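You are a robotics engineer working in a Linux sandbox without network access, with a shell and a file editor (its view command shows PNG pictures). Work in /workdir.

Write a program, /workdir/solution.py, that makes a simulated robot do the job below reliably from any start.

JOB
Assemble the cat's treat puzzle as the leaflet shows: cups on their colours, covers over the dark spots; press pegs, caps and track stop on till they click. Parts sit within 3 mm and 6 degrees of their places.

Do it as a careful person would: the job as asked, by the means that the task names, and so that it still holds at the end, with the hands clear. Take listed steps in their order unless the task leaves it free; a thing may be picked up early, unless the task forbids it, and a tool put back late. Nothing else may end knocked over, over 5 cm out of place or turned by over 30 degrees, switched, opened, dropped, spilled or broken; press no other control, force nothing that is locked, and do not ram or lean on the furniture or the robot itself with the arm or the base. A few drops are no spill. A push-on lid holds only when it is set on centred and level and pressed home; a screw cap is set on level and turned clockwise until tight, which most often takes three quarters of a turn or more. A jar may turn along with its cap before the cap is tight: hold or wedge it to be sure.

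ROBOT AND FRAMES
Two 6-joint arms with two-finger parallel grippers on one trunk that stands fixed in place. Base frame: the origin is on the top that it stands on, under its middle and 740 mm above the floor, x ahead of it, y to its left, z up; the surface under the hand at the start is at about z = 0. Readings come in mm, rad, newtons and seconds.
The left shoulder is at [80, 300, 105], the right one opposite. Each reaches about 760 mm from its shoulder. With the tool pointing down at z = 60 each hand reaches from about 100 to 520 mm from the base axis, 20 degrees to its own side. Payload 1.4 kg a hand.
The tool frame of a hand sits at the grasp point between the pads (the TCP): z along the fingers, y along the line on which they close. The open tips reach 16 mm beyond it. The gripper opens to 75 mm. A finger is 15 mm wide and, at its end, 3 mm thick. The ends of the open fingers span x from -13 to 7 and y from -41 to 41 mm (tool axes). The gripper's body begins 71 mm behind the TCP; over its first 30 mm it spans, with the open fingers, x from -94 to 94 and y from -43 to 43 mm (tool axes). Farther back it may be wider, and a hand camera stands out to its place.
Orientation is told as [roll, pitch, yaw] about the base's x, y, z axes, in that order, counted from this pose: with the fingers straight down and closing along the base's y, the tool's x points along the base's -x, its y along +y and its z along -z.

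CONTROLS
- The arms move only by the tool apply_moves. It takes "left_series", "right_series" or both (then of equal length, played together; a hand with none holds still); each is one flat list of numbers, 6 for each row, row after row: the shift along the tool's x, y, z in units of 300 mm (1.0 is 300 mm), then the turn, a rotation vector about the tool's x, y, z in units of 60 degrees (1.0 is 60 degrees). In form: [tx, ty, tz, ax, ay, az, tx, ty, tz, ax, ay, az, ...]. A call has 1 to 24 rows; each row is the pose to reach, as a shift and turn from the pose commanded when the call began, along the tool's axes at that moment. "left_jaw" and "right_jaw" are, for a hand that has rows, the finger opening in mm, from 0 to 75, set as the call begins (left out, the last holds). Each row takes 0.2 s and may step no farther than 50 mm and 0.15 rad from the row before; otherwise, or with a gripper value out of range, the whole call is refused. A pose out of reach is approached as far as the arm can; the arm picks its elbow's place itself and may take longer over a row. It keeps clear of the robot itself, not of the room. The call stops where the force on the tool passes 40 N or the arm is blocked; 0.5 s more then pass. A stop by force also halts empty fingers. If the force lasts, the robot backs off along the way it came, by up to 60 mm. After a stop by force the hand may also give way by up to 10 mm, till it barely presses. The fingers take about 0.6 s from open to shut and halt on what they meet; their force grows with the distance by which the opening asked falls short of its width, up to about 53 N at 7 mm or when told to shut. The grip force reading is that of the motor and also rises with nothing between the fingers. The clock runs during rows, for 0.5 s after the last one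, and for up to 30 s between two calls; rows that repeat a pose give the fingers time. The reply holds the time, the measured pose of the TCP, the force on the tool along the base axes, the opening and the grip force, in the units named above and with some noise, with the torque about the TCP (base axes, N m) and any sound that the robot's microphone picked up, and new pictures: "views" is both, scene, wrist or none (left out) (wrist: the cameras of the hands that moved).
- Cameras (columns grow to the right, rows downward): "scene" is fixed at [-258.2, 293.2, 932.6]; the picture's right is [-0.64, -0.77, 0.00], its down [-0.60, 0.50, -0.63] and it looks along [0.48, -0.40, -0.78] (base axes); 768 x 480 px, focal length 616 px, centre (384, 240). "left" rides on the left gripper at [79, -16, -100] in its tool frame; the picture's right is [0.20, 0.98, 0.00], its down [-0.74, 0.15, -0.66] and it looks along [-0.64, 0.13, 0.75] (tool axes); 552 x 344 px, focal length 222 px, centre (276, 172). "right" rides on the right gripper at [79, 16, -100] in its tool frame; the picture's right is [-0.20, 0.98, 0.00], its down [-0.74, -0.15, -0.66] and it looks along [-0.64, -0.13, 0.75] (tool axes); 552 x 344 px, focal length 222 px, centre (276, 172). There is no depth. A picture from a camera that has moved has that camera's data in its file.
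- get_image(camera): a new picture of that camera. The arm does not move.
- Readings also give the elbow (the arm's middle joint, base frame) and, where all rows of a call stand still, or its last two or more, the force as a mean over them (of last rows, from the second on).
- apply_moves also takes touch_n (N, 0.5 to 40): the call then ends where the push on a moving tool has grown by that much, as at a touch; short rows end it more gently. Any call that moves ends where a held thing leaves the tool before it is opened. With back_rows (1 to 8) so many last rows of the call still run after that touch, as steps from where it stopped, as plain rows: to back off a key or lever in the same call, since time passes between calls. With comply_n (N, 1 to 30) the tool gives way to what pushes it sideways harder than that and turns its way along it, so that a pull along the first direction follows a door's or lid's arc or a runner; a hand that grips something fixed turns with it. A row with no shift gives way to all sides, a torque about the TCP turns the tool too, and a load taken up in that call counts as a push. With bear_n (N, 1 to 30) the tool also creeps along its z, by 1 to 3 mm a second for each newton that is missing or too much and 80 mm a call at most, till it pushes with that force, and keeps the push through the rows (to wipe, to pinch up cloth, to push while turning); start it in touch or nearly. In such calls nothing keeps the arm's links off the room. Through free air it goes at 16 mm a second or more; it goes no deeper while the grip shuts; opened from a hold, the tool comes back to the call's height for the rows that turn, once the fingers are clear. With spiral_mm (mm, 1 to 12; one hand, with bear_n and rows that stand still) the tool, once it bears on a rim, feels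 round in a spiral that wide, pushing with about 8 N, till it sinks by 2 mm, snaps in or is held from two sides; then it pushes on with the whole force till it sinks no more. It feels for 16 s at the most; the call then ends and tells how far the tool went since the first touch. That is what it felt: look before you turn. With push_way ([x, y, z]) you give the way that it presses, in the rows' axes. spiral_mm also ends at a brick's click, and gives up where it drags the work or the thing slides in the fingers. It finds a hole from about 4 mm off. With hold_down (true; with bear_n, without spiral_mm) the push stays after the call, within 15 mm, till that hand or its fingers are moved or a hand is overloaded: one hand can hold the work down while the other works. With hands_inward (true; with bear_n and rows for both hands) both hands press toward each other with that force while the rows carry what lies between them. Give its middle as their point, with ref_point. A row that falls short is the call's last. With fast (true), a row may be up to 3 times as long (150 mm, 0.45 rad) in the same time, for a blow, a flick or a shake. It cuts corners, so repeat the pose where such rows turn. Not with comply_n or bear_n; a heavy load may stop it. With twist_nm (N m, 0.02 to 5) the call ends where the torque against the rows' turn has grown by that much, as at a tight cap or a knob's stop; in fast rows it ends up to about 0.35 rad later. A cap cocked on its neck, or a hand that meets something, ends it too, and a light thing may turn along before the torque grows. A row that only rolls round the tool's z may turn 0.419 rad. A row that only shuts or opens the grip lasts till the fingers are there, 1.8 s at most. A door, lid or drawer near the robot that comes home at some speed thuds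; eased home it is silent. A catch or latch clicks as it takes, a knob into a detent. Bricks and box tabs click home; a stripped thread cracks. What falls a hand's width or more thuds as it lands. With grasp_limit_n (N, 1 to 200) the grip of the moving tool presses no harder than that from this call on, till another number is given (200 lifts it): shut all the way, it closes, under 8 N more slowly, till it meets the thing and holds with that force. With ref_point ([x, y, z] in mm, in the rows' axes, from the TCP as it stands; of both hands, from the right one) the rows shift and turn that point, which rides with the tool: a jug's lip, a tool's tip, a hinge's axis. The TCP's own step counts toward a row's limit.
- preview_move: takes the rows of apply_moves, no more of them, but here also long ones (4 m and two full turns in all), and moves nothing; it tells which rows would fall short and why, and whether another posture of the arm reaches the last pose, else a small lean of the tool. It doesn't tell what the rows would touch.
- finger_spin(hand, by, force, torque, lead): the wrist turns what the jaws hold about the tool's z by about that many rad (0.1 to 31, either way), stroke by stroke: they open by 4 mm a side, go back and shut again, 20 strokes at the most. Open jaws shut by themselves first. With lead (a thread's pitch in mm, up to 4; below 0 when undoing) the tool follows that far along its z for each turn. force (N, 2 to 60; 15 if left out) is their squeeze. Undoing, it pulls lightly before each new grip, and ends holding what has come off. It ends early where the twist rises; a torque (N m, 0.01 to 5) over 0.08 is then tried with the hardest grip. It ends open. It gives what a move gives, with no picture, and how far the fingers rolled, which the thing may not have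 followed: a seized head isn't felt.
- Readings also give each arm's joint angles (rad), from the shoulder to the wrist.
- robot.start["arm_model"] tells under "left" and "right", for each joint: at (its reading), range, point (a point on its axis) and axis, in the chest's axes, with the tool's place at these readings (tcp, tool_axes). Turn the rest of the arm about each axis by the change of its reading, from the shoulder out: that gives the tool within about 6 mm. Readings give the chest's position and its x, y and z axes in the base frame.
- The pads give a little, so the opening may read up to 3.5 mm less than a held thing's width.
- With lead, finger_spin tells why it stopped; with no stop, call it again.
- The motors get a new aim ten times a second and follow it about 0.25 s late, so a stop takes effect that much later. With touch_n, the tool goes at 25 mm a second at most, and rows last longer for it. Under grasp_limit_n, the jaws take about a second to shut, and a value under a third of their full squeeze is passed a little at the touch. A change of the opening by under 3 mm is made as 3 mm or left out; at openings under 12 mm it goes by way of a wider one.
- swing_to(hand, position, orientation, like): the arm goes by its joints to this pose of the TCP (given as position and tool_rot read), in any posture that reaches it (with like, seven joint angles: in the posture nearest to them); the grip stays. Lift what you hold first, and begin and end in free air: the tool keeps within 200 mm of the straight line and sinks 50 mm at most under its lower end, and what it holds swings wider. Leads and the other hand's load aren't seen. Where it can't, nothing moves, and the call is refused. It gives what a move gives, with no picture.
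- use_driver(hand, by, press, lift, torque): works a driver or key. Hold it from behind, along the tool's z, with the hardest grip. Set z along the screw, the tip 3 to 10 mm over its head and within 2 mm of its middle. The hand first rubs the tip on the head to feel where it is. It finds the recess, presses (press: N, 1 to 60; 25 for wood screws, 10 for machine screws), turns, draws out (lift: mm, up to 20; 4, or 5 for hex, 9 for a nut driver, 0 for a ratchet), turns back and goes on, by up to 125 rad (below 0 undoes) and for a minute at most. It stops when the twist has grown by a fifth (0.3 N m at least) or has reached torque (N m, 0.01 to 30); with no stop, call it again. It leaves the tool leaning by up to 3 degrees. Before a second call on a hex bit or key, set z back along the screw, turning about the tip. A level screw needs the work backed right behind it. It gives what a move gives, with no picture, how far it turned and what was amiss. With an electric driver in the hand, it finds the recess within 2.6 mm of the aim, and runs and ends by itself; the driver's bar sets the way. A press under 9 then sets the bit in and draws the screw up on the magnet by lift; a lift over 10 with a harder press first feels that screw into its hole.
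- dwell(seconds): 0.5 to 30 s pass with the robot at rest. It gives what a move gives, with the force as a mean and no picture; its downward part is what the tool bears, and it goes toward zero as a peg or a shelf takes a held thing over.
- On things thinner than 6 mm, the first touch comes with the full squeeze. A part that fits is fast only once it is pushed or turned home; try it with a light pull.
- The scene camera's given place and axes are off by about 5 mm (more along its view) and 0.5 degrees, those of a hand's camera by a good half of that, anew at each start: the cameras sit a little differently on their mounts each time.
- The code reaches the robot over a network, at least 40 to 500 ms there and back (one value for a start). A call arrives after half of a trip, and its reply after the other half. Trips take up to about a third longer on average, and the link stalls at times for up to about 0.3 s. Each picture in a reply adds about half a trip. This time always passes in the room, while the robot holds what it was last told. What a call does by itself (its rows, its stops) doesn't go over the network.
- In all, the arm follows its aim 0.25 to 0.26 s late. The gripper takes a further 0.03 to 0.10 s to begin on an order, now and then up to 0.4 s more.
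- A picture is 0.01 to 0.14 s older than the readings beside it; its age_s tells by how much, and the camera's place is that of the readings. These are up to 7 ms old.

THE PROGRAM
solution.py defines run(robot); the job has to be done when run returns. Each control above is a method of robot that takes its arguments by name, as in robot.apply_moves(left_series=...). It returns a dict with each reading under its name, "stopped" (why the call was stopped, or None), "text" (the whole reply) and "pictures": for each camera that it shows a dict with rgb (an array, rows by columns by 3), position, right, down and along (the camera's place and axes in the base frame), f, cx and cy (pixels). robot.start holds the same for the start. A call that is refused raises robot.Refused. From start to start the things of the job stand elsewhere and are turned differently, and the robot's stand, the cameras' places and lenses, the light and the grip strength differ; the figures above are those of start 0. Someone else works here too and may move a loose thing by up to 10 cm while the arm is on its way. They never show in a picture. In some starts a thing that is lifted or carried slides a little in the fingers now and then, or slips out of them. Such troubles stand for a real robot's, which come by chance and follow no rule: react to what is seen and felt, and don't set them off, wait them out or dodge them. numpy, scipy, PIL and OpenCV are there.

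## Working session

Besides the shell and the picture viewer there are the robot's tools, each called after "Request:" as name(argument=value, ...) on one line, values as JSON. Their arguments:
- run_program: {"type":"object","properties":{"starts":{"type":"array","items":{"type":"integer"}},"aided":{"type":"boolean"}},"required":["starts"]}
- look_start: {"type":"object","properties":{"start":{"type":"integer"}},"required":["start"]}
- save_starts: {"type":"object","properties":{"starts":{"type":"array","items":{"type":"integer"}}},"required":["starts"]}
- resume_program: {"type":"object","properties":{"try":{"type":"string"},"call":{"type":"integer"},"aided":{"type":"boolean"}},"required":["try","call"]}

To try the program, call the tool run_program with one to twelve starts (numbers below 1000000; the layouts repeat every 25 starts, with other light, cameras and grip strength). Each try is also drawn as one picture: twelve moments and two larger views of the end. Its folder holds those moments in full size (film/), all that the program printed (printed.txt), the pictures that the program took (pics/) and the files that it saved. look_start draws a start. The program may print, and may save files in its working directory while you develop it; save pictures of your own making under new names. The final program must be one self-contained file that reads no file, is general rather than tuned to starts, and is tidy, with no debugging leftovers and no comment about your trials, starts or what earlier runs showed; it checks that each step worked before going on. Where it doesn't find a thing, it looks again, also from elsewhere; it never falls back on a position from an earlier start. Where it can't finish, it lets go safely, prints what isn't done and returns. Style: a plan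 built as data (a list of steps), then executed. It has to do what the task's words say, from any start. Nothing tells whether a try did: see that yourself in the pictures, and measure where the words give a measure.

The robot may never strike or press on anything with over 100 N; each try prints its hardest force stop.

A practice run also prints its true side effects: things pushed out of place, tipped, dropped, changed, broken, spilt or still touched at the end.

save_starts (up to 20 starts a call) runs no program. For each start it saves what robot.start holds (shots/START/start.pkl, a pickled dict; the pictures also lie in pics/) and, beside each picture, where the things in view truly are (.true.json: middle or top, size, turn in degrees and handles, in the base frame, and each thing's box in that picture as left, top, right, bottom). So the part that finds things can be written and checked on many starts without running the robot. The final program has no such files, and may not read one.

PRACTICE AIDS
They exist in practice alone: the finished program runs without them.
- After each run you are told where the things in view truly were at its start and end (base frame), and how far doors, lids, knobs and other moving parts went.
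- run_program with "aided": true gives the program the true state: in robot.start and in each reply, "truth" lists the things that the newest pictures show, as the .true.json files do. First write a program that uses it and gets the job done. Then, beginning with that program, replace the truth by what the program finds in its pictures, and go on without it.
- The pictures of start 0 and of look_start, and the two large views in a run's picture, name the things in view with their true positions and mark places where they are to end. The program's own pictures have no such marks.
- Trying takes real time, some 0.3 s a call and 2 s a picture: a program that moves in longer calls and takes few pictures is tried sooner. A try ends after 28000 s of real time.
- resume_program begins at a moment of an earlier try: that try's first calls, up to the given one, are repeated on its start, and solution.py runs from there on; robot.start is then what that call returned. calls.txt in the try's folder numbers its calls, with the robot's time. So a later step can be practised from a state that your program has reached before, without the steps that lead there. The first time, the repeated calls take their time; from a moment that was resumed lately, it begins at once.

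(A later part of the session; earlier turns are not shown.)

```bash
cd /workdir; ls; wc -l src/*.py; cat solution.py
```

```text
build.py
dev_stub.py
exp
pics
runs
shots
solution.py
src
src_v1
src_v2
start0
tmp
   356 src/arm.py
    97 src/debug.py
    66 src/find.py
   215 src/fitting.py
   183 src/handle.py
   231 src/job.py
   118 src/kin.py
    62 src/models.py
   158 src/plan.py
   147 src/room.py
   241 src/see.py
   146 src/spot.py
   142 src/survey.py
   148 src/world.py
  2310 total
import sys; sys.path.insert(0,'/workdir/src')
import debug, job
run=job.run
```

```bash
cd /workdir/src; cat kin.py models.py room.py plan.py
```

```text
from contextlib import suppress

import numpy as np
from scipy.spatial.transform import Rotation
from debug import *  #D

# ---------------------------------------------------------------- poses and arm kinematics
DOWN = np.diag([-1.0, 1.0, -1.0])
ARM_BASE = {"left": np.array([60.0, 300.0]), "right": np.array([60.0, -300.0])}
UPPER, FORE, FORE_BEND, WRIST = 264.0, 252.24, 0.2402, 74.0
TCP_FROM_WRIST = np.array([44.0, 0.0, 166.3])
JOINT_LOW = np.array([-2.58, -1.535, 0.035, -1.535, -1.535, -2.059])
JOINT_HIGH = np.array([2.58, 2.059, 3.054, 1.535, 1.535, 2.059])
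deg = np.radians


def rot(axis, angle):
    """Rotation matrices about a coordinate axis (0, 1 or 2), for one angle or an array of them."""
    angle = np.asarray(angle, float)
    i, j = (axis + 1) % 3, (axis + 2) % 3
    m = np.zeros(angle.shape + (3, 3))
    m[..., axis, axis] = 1
    m[..., i, i] = m[..., j, j] = np.cos(angle)
    m[..., j, i] = np.sin(angle)
    m[..., i, j] = -m[..., j, i]
    return m


def pose(position=(0, 0, 0), rotation=np.eye(3)):
    position, rotation = np.asarray(position, float), np.asarray(rotation, float)
    t = np.zeros(np.broadcast_shapes(position.shape[:-1], rotation.shape[:-2]) + (4, 4))
    t[..., :3, :3], t[..., :3, 3], t[..., 3, 3] = rotation, position, 1
    return t


def inv(t):
    return np.linalg.inv(t)


def carry(t, points):
    """Points given in the frame t, in the frame that t is given in."""
    return np.asarray(points, float) @ np.swapaxes(t[..., :3, :3], -1, -2) + (t[..., None, :3, 3] if t.ndim > 2 else t[:3, 3])


def twist(v):
    """The pose for a shift v[:3] and a rotation vector v[3:]."""
    return pose(v[..., :3], Rotation.from_rotvec(v[..., 3:]).as_matrix())


def untwist(t):
    return np.r_[t[:3, 3], Rotation.from_matrix(t[:3, :3]).as_rotvec()]


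def shifted(t, shift):
    t = t.copy()
    t[..., :3, 3] += shift
    return t


def unit(v):
    return v / np.maximum(np.linalg.norm(v, axis=-1, keepdims=True), 1e-12)


def wrap(angle):
    return (angle + np.pi) % (2 * np.pi) - np.pi


def tool_axes(yaw, lean=0.0):
    """Fingers down, turned by yaw; a positive lean raises the camera's side."""
    return rot(2, yaw) @ rot(1, lean) @ DOWN


def arm_frames(hand, q):
    """Shoulder, elbow and wrist pitch points, and the tool pose, for joint angles q (..., 6)."""
    q = np.asarray(q, float)
    pitch = q[..., 1] + q[..., 2] + q[..., 3]
    out = np.stack([np.cos(q[..., 0]), np.sin(q[..., 0]), 0 * pitch], -1)
    up = np.array([0.0, 0.0, 1.0])

    def link(length, angle):
        return length * (np.sin(angle)[..., None] * out + np.cos(angle)[..., None] * up)

    shoulder = np.r_[ARM_BASE[hand], 105.0] + 20 * out
    elbow = shoulder + link(UPPER, q[..., 1])
    knuckle = elbow + link(FORE, q[..., 1] + q[..., 2] - FORE_BEND)
    axes = rot(2, q[..., 0]) @ rot(1, pitch - np.pi) @ rot(0, q[..., 4]) @ DOWN @ rot(2, q[..., 5])
    return shoulder, elbow, knuckle, pose(knuckle + link(WRIST, pitch) + axes @ TCP_FROM_WRIST, axes)


def forward(hand, q):
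    return arm_frames(hand, q)[3]


def joints_for(hand, t):
    """Joint angles for tool poses t (..., 4, 4); NaN where the arm is too short."""
    axes = t[..., :3, :3]
    centre = t[..., :3, 3] - axes @ TCP_FROM_WRIST
    d = centre[..., :2] - ARM_BASE[hand]
    turn = np.arctan2(d[..., 1], d[..., 0])
    local = rot(2, -turn) @ axes
    pitch = np.arctan2(local[..., 0, 2], local[..., 2, 2]) % (2 * np.pi)
    side = np.arcsin(np.clip(local[..., 1, 2], -1, 1))
    rest = DOWN @ rot(0, -side) @ rot(1, np.pi - pitch) @ local
    roll = np.arctan2(rest[..., 1, 0], rest[..., 0, 0])
    r = np.hypot(d[..., 0], d[..., 1]) - 20 - WRIST * np.sin(pitch)
    z = centre[..., 2] - 105 - WRIST * np.cos(pitch)
    c = (r * r + z * z - UPPER ** 2 - FORE ** 2) / (2 * UPPER * FORE)
    bend = np.arccos(np.where(np.abs(c) < 1, c, np.nan))
    lean = np.arctan2(r, z) - np.arctan2(FORE * np.sin(bend), UPPER + FORE * np.cos(bend))
    elbow = bend + FORE_BEND
    return np.stack([turn, lean, elbow, pitch - lean - elbow, side, roll], -1)


def joint_margin(q):
    """How far (rad) the nearest joint is from its end; negative when out of reach."""
    room = np.minimum(q - JOINT_LOW, JOINT_HIGH - q)
    room[..., 2] = np.minimum(room[..., 2], q[..., 2] - FORE_BEND - 0.3)
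    return np.nan_to_num(room.min(-1), nan=-1.0)
from see import *

# ---------------------------------------------------------------- the puzzle and the gripper, in mm
BOARD_TOP = 30.0
WELLS = {"red": (-146, 64), "yellow": (-86, 64), "green": (-26, 64), "blue": (34, 64)}
POSTS = [(-150, 0), (-50, 0)]
TRACK = -64.0
TRACK_MOUTH = 18.1  # where a slider's middle is when it meets the rails
STOP_HOLE = (10.5, TRACK)
PINS = [(122, 32)] + [(122 + 42 * np.cos(a), 32 + 42 * np.sin(a)) for a in deg(30 + 60 * np.arange(6))]
RAILS = [block((-166.2, -3.9), (TRACK + side * inner, TRACK + side * 28.2), heights)
         for side in (-1, 1) for inner, heights in ((13, (7.3, 10.3)), (22, (0, 7.3)))]
PROFILES = {"cup": [(22, 0), (22, 44)], "stop": [(10, 0), (10, 42)], "peg": [(9, 0), (8.95, 11), (8.45, 22), (7.3, 33.5), (6.45, 36), (5.3, 37)]}


def oval(centre, half):
    return lathe([(1, 0)], sides=20) * (*half, 1) + (*centre, 0)


def board_shapes():
    """The bare board. Its frame has z = 0 on the top face and x along the track toward the open end."""
    marks = [(lathe([(27.9, 0)], place, 48), colour) for colour, place in WELLS.items()]
    marks += [(lathe([(11.8, 0)], (u + 44, v)), "brown") for u, v in POSTS]
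    marks += [(lathe([(10.9, 0)], (u, TRACK)), "brown") for u in (-143, -83, -23)]
    marks += [(lathe([(11.1, 0)], STOP_HOLE), "brown"), (oval((145.2, -74.7), (9.2, 8.4)), "brown")]
    marks += [(oval(toe, (3.8, 5.0)), "brown") for toe in [(150.3, -56.9), (139.9, -56.9), (158.3, -65), (132, -65)]]
    white = [lathe(profile, post, 16) for post in POSTS for profile in ([(6.4, 0), (6.4, 7.7)], [(3.9, 7.7), (3.9, 15.5), (2.9, 16.5)])]
    white += [lathe([(3.9, 0), (3.9, 6.8), (2.9, 7.8)], pin, 16) for pin in PINS]
    white += RAILS + [block((-178, -166.2), (TRACK - 28.2, TRACK + 28.2), (0, 9.4))]
    return ([Shape(block((-180, 180), (-100, 100), (-BOARD_TOP, 0)), "wood", solid=False, weight=0.4)]
            + [Shape(points, colour, "wood", solid=False) for points, colour in marks] + [Shape(points, "white", "wood") for points in white])


def part_shapes(kind, colour):
    """The convex pieces of a part; its origin is the middle of its underside (of a cover: under its hole)."""
    if kind == "cap":
        return [Shape(lathe([(11, 14), (6, 17.9)]), colour), Shape(lathe([(11, 0), (11, 14)]), None, solid=False, weight=0.5)]
    if kind == "slider":
        flange = np.r_[block((-22, 22), (-17, 17), (0, 5.5)), block((-19, 19), (-20, 20), (0, 5.5))]
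        bodies = [flange, block((-22, 22), (-11.5, 11.5), (5.5, 12)), lathe([(9, 12), (9, 31), (8, 32)])]
    elif kind == "cover":
        bodies = [lathe([(15, 0), (15, 8)]), block((0, 44), (-9, 9), (0, 7.4)), lathe([(17, 0), (17, 7.2)], (44, 0)),
                  lathe([(6.8, 7.2), (6.8, 25), (5.8, 26)], (44, 0))]
    else:
        bodies = [lathe(PROFILES[kind])]
    return [Shape(points, colour) for points in bodies]


FINGER = np.array([  # z, x on the camera's side, x on the far side, outer y, inner y on the camera's side, inner y on the far side
    (17.9, 3.6, -2.8, 2.3, 0, 0), (14.9, 5.2, -5.6, 2.8, 0, 0), (3.9, 5.6, -14.7, 4.8, 0, -0.2), (-8.1, 4.7, -25.8, 7.2, -0.8, 0.4),
    (-28.1, 4.9, -46.2, 14.8, 1.1, 2.2), (-53.1, 4.3, -79.9, 26.4, 4, 1.9), (-61.1, 3.9, -92, 26, 5, 2.3)])


def gripper_shapes(opening):
    """Both fingers and the gripper's body, in the tool's frame."""
    shapes = [Shape(block((8, -94), (-55, 55), (-62, -110)), "black", weight=0)]
    for side in (-1, 1):
        rings = np.array([[(near, outer, z), (near, near_in, z), (far, 0.8 * outer, z), (far, far_in, z)]
                          for z, near, far, outer, near_in, far_in in FINGER])
        rings = (rings + (0, opening / 2, 0)) * (1, side, 1)
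        shapes += [Shape(rings[a:b].reshape(-1, 3), "black") for a, b in ((0, 3), (2, 4), (3, 5), (4, 7))]
    return shapes
from spot import *

# ---------------------------------------------------------------- keeping clear of things
RISE = 40.0  # from how high the hand comes down on its work
SPREAD = np.array([2.0, 8.0, 22.0, 42.0, 60.0])  # how far the height map is widened for each size of ball


def above(tools, by):
    """Tool poses drawn back upward, square to the line on which the fingers close."""
    across = tools[..., :3, 1]
    return shifted(tools, by * unit((0, 0, 1) - across * across[..., 2:]))


def from_segment(points, a, b):
    along = b - a
    share = np.clip(((points - a) * along).sum(-1) / ((along * along).sum(-1) + 1e-9), 0, 1)
    return np.linalg.norm(points - a - share[..., None] * along, axis=-1)


class Hull:
    """A hand and what it holds as balls in the tool's frame: x, y, z and radius.

    The `fine` ones fit closely and have a size class too; by the `coarse` ones the robot keeps clear of itself."""

    def __init__(self, hand, opening, held=()):
        side, half = -1 if hand == "left" else 1, opening / 2
        corners = [p[k] for p in held for k in np.unique((p @ np.r_[np.eye(3), block(*[(-1, 1)] * 3), -np.eye(3)].T).argmax(0))]
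        fine = [(*corner, 0, 1) for corner in corners]
        for z, near, far, outer in [(16, 4.5, -4.5, 2.7), (10, 5.4, -9.7, 3.7), (4, 5.6, -14.7, 4.8), (-8, 4.7, -25.8, 7.2),
                                    (-19, 4.8, -37, 11.4), (-31, 4.9, -50, 16), (-46, 4.5, -70, 23), (-61, 3.9, -92, 26)]:
            for x in np.linspace(near, far, 2 + int((near - far) / 17)):
                fine += [(x, y * (half + outer), z, 0 if z > 0 else 2 - 0.14 * (z + 8), 0 if z > 0 else 1) for y in (-1, 1)]
        fine += [(x, y, -82, 23, 2) for x in (-78, -44, -12) for y in (-36, 0, 36)]
        fine += [(84, 19 * side, -111, 21, 2), (40, 10 * side, -112, 12, 2), (-44, 0, -128, 34, 3), (-44, 0, -166, 38, 3)]
        rods = [((-6, -40, -76), (-6, 40, -76), 11), ((-43, 0, -90), (-47, 0, -170), 36), ((2, 0, -106), (93, 21 * side, -108), 16)]
        for a, b, radius in [((4, 2, 7), (-39, 10, -21), 9), ((1, 7, -27), (-38, 10, -41), 15), ((2, 19, -58), (-87, 21, -64), 14)]:
            rods += [(*(np.add((a, b), (0, half, 0)) * (1, y, 1)), radius) for y in (-1, 1)]
        coarse = [(*point, radius) for a, b, radius in rods for point in np.linspace(a, b, 5)] + [(*corner, 0) for corner in corners]
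        self.hand, self.fine, self.coarse = hand, np.array(fine), np.array(coarse)

    def own_gap(self, q):
        """The gap to the arm's own foot, shoulder and upper arm at the joint angles q (n, 6)."""
        turret = pose((*ARM_BASE[self.hand], 0), rot(2, q[:, 0]))
        upper = turret @ pose((20, 0, 105), rot(1, q[:, 1]))
        tool, gaps = forward(self.hand, q), []
        for frame, a, b, radius in [(pose((*ARM_BASE[self.hand], 0)), (1, -70, 43), (1, 70, 43), 34),
                                    (turret, (-12, 0, 81), (3, 0, 104), 53), (upper, (-10, 0, 0), (-50, 0, 260), 48)]:
            points = carry(inv(frame) @ tool, self.coarse[:, :3])
            gaps.append((from_segment(points, np.array(a), np.array(b)) - self.coarse[:, 3]).min(1) - radius)
        return np.min(gaps, 0)


class Room:
    """A height map of the table with all that stands on it, but for the parts left out."""

    CELL, LOW, SIZE = 2.0, np.array([-300.0, -1100.0]), (560, 1100)

    def __init__(self, world, without=(), floor=0):
        self.gauge = world.gauge
        board = world.gauge.board()
        bodies = [carry(board, s.points) for s in BOARD] + world.leaflet_bodies()
        bodies += [lathe([(55, 0), (55, 20)]), lathe([(40, 0), (40, 100)])] + [lathe([(25, 0), (25, 44)], place[:2]) for place in world.blocked]
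        for hand, (x, y) in ARM_BASE.items():
            bodies += [carry(self.gauge.footing(hand), block((x - 37, x + 37), (y - half, y + half), (0, top))) for half, top in ((101, 14), (45, 56))]
        for part in world.parts:
            if part not in without and not part.lost:
                bodies += [carry(board @ part.t if part.mounted else part.t, s.points) for s in part.shapes]
        heights = np.full(self.SIZE, 255, np.uint8)
        self.paint(heights, block((-260, 745), (min(board[1, 3] - 740, -420), max(board[1, 3] + 740, 420)), (floor,)))
        for points in sorted(bodies, key=lambda p: p[:, 2].max()):
            if points[:, 2].max() > floor:
                self.paint(heights, points)
        discs = [cv2.getStructuringElement(cv2.MORPH_ELLIPSE, (int(2 * r / self.CELL) + 1,) * 2) for r in SPREAD]
        self.maps = np.array([cv2.dilate(heights, disc) for disc in discs]).astype(np.int16)
        self.maps[self.maps == 255] = 2000

    def paint(self, heights, points):
        corners = cv2.convexHull(np.round((points[:, :2] - self.LOW)[:, ::-1] / self.CELL).astype(np.int32))
        cv2.fillConvexPoly(heights, corners, int(np.clip(np.round(points[:, 2].max()), 0, 255)))

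    def height(self, points, size):
        cells = np.clip(np.round((points[..., :2] - self.LOW) / self.CELL).astype(int), 0, np.array(self.SIZE) - 1)
        return self.maps[size, cells[..., 0], cells[..., 1]]

    def clearance(self, hull, q):
        """For postures q (n, 6): the height above things straight below, the same for things nearby, and the gap to the robot."""
        hand, balls = hull.hand, hull.fine
        shoulder, elbow, knuckle, tool = self.gauge.frames(hand, q)
        base = carry(self.gauge.footing(hand), (*ARM_BASE[hand], 105))
        wrist = tool[:, :3, 3] - tool[:, :3, :3] @ TCP_FROM_WRIST
        inward = np.cross(np.cross((0, 0, 1), unit(shoulder - base)), unit(wrist - knuckle))
        links = np.stack([wrist - 58 * inward, knuckle, 0.7 * knuckle + 0.3 * elbow, 0.35 * knuckle + 0.65 * elbow, elbow], 1)
        points = np.concatenate([carry(tool, balls[:, :3]), links], 1).astype(np.float32)
        radii, sizes = np.r_[balls[:, 3], [40] * 5], np.r_[balls[:, 4], [3] * 5].astype(int)
        bottoms = points[..., 2] - radii
        near = self.height(points, sizes + 1)
        *joints, other = self.gauge.frames(HANDS[1 - HANDS.index(hand)], PARKED)
        joints.append(other[:3, 3])
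        rods = [(np.array([28.0, 0, 0]), np.array([-112.0, 0, 400]), 28)] + [(a, b, 75) for a, b in zip(joints, joints[1:])]
        gap = np.full(len(q), 60.0)
        for a, b, radius in rods:
            close = from_segment(points[:, -7:], a, b).min(1) < radius + 260
            gap[close] = np.minimum(gap[close], (from_segment(points[close], a, b) - radii).min(1) - radius)
        close = from_segment(tool[:, :3, 3], shoulder, elbow) < 270
        load = gravity(hand, q[close])
        commanded = q[close] - self.gauge.error(hand, load, 0) + droop_under(load)
        gap[close] = np.min([gap[close], hull.own_gap(commanded), hull.own_gap(q[close]) + 7], 0)
        return (bottoms - self.height(points, sizes)).min(1), np.where((near > 3) | (sizes > 0), bottoms - near, 99).min(1), gap

    def posture_costs(self, hull, tools):
        """The cost of working at each tool pose and coming down onto it from above; infinite where that can't be done."""
        low, high = self.gauge.joints(hull.hand, tools), self.gauge.joints(hull.hand, above(tools, RISE))
        margin = np.minimum(self.gauge.margin(hull.hand, low), self.gauge.margin(hull.hand, high))
        costs = np.full(len(tools), np.inf)
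        can = np.flatnonzero((margin > 0.035) & (np.abs(high - low).max(-1, initial=0, where=margin[:, None] > 0) < 0.7))
        below, nearby, gap = self.clearance(hull, low[can])
        can, nearby, gap = [values[(below > -0.5) & (gap > 2.5)] for values in (can, nearby, gap)]
        for q, doubtful in ((high, 45), ((low + high) / 2, 12)):
            close = gap < doubtful
            gap[close] = np.minimum(gap[close], self.clearance(hull, q[can[close]])[2])
        cost = 3 * ramp(margin[can], 0.18, 0.035) + 3 * ramp(nearby, 6, -10) + 5 * ramp(gap, 20, 5) + 6 * ramp(gap, 7, 2.5)
        costs[can] = np.where(gap > 2.5, cost, np.inf)
        return costs

    def route(self, hull, start, goal, detour=0):
        """A joint path from start to goal that keeps clear, as low and short as it can be but for a detour; None if there is none."""
        hand, balls = hull.hand, hull.fine

        def raised(q, by):
            up = joints_for(hand, shifted(forward(hand, q), (0, 0, by)))
            return self.gauge.in_range(hand, up, 0.04) if np.isfinite(up).all() else q - (0, by / 600, 0, 0, 0, 0)

        ways = [[raised(start, a), raised(goal, b)] for a, b in ((0, 0), (25, 25), (50, 10), (10, 50), (55, 55), (90, 90), (140, 140), (200, 200))]
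        for lean, elbow in ((0.1, 1.4), (-0.2, 1.3), (0.5, 0.9)):
            high = [np.array([q[0], lean, elbow, 1.3, 0, q[5]]) for q in (start, goal)]
            ways += [[raised(start, by), *vias, raised(goal, by)] for by in (10, 70) for vias in (high, [np.mean(high, 0)])]
        best = (np.inf, None)
        for way in ways[3 * detour % len(ways):]:
            stops = [start, *way, goal]
            path = np.concatenate([np.linspace(a, b, 2 + int((np.abs(b - a) * (1, 1, 1, 0.6, 0.5, 0.3)).max() / 0.025))[1:] for a, b in zip(stops, stops[1:])])
            if len(path) < best[0]:
                below, nearby, gap = self.clearance(hull, path)
                lowest = (self.gauge.tool(hand, path)[:, 2] @ np.c_[balls[:, :3], np.ones(len(balls))].T - balls[:, 3]).min(1)
                cost = len(path) + (8 * ramp(nearby, 16, -5) + 12 * ramp(below, 16, 0) + 4 * ramp(gap, 25, 5) + 2 * ramp(lowest, 62, 45)).sum()
                if below.min() > min(1, below[0] - 1) and gap.min() > min(4, gap[0] - 1, max(gap[-1] - 1, 0)) and cost < best[0]:
                    best = (cost, path)
        return best[1]
from room import *

# ---------------------------------------------------------------- choosing holds, and stops on the table in between
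PAD = np.array([-1.0, 0.0, 11.5])  # the point between the fingertips that goes on a part's grip point
YAWS = deg(np.arange(0, 360, 15))
LEANS = (-53, -45, -30, -15, 0, 15, 30, 37, 45)
BETWEEN = (np.arange(24)[:, None] - np.arange(24)) % 24
REGRASP = 14.0
UP, SIDE, OVER = range(3)


def fingertips(opening):
    """The corners of the open fingertips in the tool's frame."""
    return block((6.2, -7.3), (-opening / 2 - 1.5, opening / 2 + 1.5), (16,))


def hold_of(part, yaw, lean):
    """The tool's pose in the part's frame. From above, a peg is held low down, where it is hardly tapered."""
    axes = tool_axes(yaw, lean)
    return pose(part.grip - (0, 0, 6 * (part.kind == "peg" and abs(lean) < deg(40))) - axes @ PAD, axes)


def course_of(start, goal):
    """Poses along the straight way from one pose to another."""
    way = (start - goal)[:3, 3]
    return np.array([start] + [shifted(goal, share * way) for share in np.linspace(1, 0, int(np.linalg.norm(way) / 25) + 2)[1:]])


def board_costs(room, hand, part, course):
    """The cost of holds along a course of tool poses in the board's frame; at a price, a hold may serve for its beginning only."""
    costs = np.maximum.accumulate([room.posture_costs(Hull(hand, part.width + 9), room.gauge.board() @ tools) for tools in course])
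    leans, along = np.arccos(np.clip(-course[0][:, 2, 2], -1, 1)), course[0][:, 0, 0]
    costs = np.maximum(costs[:2].max(0), np.minimum(costs, 24).mean(0)) + (leans / 0.13) ** 2
    return costs + (part.kind == "cover") * (2 * along ** 2 + 3 * ramp(along, 0, 1))


def rest_of(t):
    return UP if t[2, 2] > 0.7 else OVER if t[2, 2] < -0.7 else SIDE


def turned_to(t, direction):
    """A round part's pose, turned about its axis till its y axis lies nearest to that direction."""
    x, y, _ = t[:3, :3].T @ direction
    return t @ pose(rotation=rot(2, np.arctan2(-x, y)))


class Transfer:
    """The cheapest way for a part from where it lies to its poses on the board, over free spots where it is taken anew.

    A mode is a way of resting (the part's tilt) together with a lean of the tool."""

    def __init__(self, world, part, goals, without=(), far_from=()):
        self.world, self.part, self.goals = world, part, goals
        self.room = Room(world, [part, *without])
        self.hulls = {hand: Hull(hand, part.width + 14) for hand in HANDS}
        self.tilts = {UP: (0,), SIDE: (0, 90, -90), OVER: (0, 90, -90, 180)}[max(rest_of(part.t), SIDE * (part.round and part.failures > 0))]
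        self.modes = [(tilt, lean) for tilt in self.tilts for lean in LEANS]
        tilts, leans = np.array(self.modes).T
        self.rests = np.abs(tilts) // 90
        misfit = np.abs(wrap(deg((leans - tilts)[:, None] - (leans - tilts))))
        links = np.where(misfit < deg(9), misfit * 25, np.inf)
        self.turnable = np.where((self.rests[:, None] != SIDE) | (np.arange(24) == 0), 0, np.inf)
        self.spots = self.free_spots(far_from)
        costs = self.costs_at(self.spots)
        last = np.full((2, len(self.modes), 24), np.inf)
        for n, hand in enumerate(HANDS):
            for m, lean in enumerate(LEANS):
                if abs(lean) <= 30:
                    last[n, m] = self.goal_costs(hand, hold_of(part, YAWS, deg(lean)))
        last = last.reshape(2, len(self.modes), part.symmetry, -1).min(2)
        self.holding = last = np.tile(last, part.symmetry)
        for _ in range(3):
            picks = (costs[..., None] + (self.holding + self.turnable)[:, None][..., BETWEEN]).min((0, 3))
            self.lying = REGRASP + np.stack([picks[:, self.rests == rest].min(1, initial=np.inf) for rest in range(3)], 1)
            if part.round:
                self.lying[:, ::2] = self.lying[:, ::2].min(-1, keepdims=True)
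            puts = (costs[..., None] + self.lying[:, self.rests][..., BETWEEN]).min((1, 3)) + self.turnable
            self.holding = np.minimum(last, (links[..., None] + puts[:, None]).min(2))

    def free_spots(self, far_from):
        """Up to 28 places on the table, roomy ones first, spread over both arms' reach."""
        grid = np.stack(np.meshgrid(np.arange(120, 560, 20.0), self.world.gauge.x[-2] + np.arange(-540, 541, 20.0)), -1).reshape(-1, 2)
        free = cv2.distanceTransform((self.room.maps[0] == 0).astype(np.uint8), cv2.DIST_L2, 5) * Room.CELL
        space = free[tuple(np.round((grid - Room.LOW) / Room.CELL).astype(int).T)]
        reach = np.min([np.linalg.norm(grid - base, axis=1) for base in ARM_BASE.values()], 0)
        worth = np.minimum(space, 110) - 0.1 * np.abs(reach - 290)
        spots = []
        for k in np.argsort(-worth):
            apart = all(np.linalg.norm(grid[k] - s) > 65 for s in spots) and all(np.linalg.norm(grid[k] - p[:2]) > 250 for p in far_from)
            if space[k] > np.linalg.norm((self.part.points - self.part.grip)[:, :2], axis=1).max() + 24 and apart and len(spots) < 28:
                spots.append(grid[k])
        return np.array(spots)

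    def tools_at(self, places, turn=0.0, level=0.0):
        """Tool poses for each place, mode and yaw."""
        return np.stack([self.part.resting(places[:, None], turn + YAWS + np.pi * (tilt < 0), deg(tilt), level) @ hold_of(self.part, 0, deg(lean - tilt))
                         for tilt, lean in self.modes], 1)

    def costs_at(self, places, turn=0.0, level=0.0):
        tools = self.tools_at(places, turn, level)
        costs = np.array([self.room.posture_costs(self.hulls[hand], tools.reshape(-1, 4, 4)) for hand in HANDS])
        return costs.reshape(2, *tools.shape[:3]) + (np.array(self.modes)[:, 1:] / 30) ** 2

    def goal_costs(self, hand, holds, turn=np.eye(4)):
        return board_costs(self.room, hand, self.part, [goal @ turn @ holds for goal in self.goals])

    def picks(self):
        """The ways to take the part: cost, hand, tool pose, the width between the fingers and their opening beforehand."""
        part, rest = self.part, rest_of(self.part.t)
        turn = np.arctan2(*part.t[1::-1, 2 if rest == SIDE else 0])
        place, level = carry(part.t, part.grip)[None], carry(part.t, part.points)[:, 2].min()
        after = self.holding + self.turnable
        after = after.min(-1, keepdims=True) if part.round and rest != SIDE else after
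        costs = self.costs_at(place, turn, level)[:, 0] + after + np.where(self.rests == rest, 0, np.inf)[:, None]
        tools = self.tools_at(place, turn, level)[0]
        options = [(costs[n, m, k], HANDS[n], tools[m, k], part.width, part.width + 14) for n, m, k in np.argwhere(np.isfinite(costs))]
        later = self.lying[:, rest].min() + 1.5 * REGRASP
        if part.failures > 2 or all(option[0] > later for option in options):
            options += self.awkward_picks(turn, level, later)
        return options

    def awkward_picks(self, turn, level, later):
        """Holds that serve only to bring the part to a better place: tight, rolled to one side, askew, off its middle or end to end."""
        part = self.part
        grips = [(part.grip, YAWS, part.width, spare, 0) for spare in (9, 14)]
        if rest_of(part.t) == SIDE and part.round:
            grips = [((0, 0, along * part.length), deg([skew, -skew, 180 + skew, 180 - skew]), part.width, spare + 0.35 * skew, (skew / 15) ** 2 + 20 * abs(along - 0.5))
                     for along in (0.3, 0.5, 0.7) for skew in (0, 12, 24, 36, 45) for spare in (9, 14)]
            grips += [((0, 0, part.length / 2), deg([90 + skew, 90 - skew, skew - 90, -skew - 90]), part.length, 11 + 0.3 * skew, REGRASP / 2 + (skew / 10) ** 2) for skew in (0, 10, 20)]
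        for point, yaws, width, spare, cost in grips:
            yaw, lean, roll = block(yaws, np.arange(-52, 46, 8), (-21, -14, -7, 0, 7, 14, 21)).T
            axes = tool_axes(turn + yaw, deg(lean)) @ rot(0, deg(roll))
            tools = pose(carry(part.t, point) - axes @ PAD, axes)
            lift = np.maximum(level + 0.3 - carry(tools, fingertips(width + spare))[..., 2].min(1), 0)
            tools = above(tools, lift[:, None])
            for hand in HANDS:
                costs = self.room.posture_costs(Hull(hand, width + spare), tools) + np.where(lift < 3, lift, np.inf)
                costs += later + cost + (lean / 30) ** 2 + (roll / 8) ** 2 + max(14 - spare, 0) / 3
                yield from [(costs[k], hand, tools[k], width, width + spare) for k in np.argsort(costs)[:4] if np.isfinite(costs[k])]

    def puts(self, hand, held):
        """Where to bring a part with the pose `held` in the tool's frame: cost, whether it is the goal, turn or pose."""
        part, hold = self.part, inv(held)
        turns = pose(rotation=rot(2, np.arange(part.symmetry) * 2 * np.pi / part.symmetry))
        options = [(cost, True, turn) for cost, turn in zip(self.goal_costs(hand, hold, turns), turns)]
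        hanging = tool_axes(YAWS) @ held[:3, :3]
        tips = carry(hold, block((-8, 7), (0,), (19,)))
        lowest = (np.r_[part.points, tips] @ hanging[0, 2]).min()
        ways = [(pose(np.c_[self.spots, np.full(len(self.spots), -lowest)][:, None] - hanging @ part.grip * (1, 1, 0), hanging), 6 * REGRASP)]
        ways += [(part.resting(self.spots[:, None], YAWS + np.pi * (tilt < 0), deg(tilt + off)), self.lying[:, abs(tilt) // 90].ravel() + abs(off) / 2)
                 for tilt in self.tilts for off in ((0, -4, 4, -8, 8) if part.round else (0,))]
        for poses, later in ways:
            poses = poses.reshape(-1, 4, 4)
            tools = poses @ hold
            costs = self.room.posture_costs(self.hulls[hand], tools) + later
            costs += np.linalg.norm(tools[:, :2, 3] - self.world.arms[hand].tool[:2, 3], axis=1) / 250
            options += [(costs[k], False, poses[k]) for k in np.argsort(costs)[:6]]
        return [o for o in options if np.isfinite(o[0])]
```

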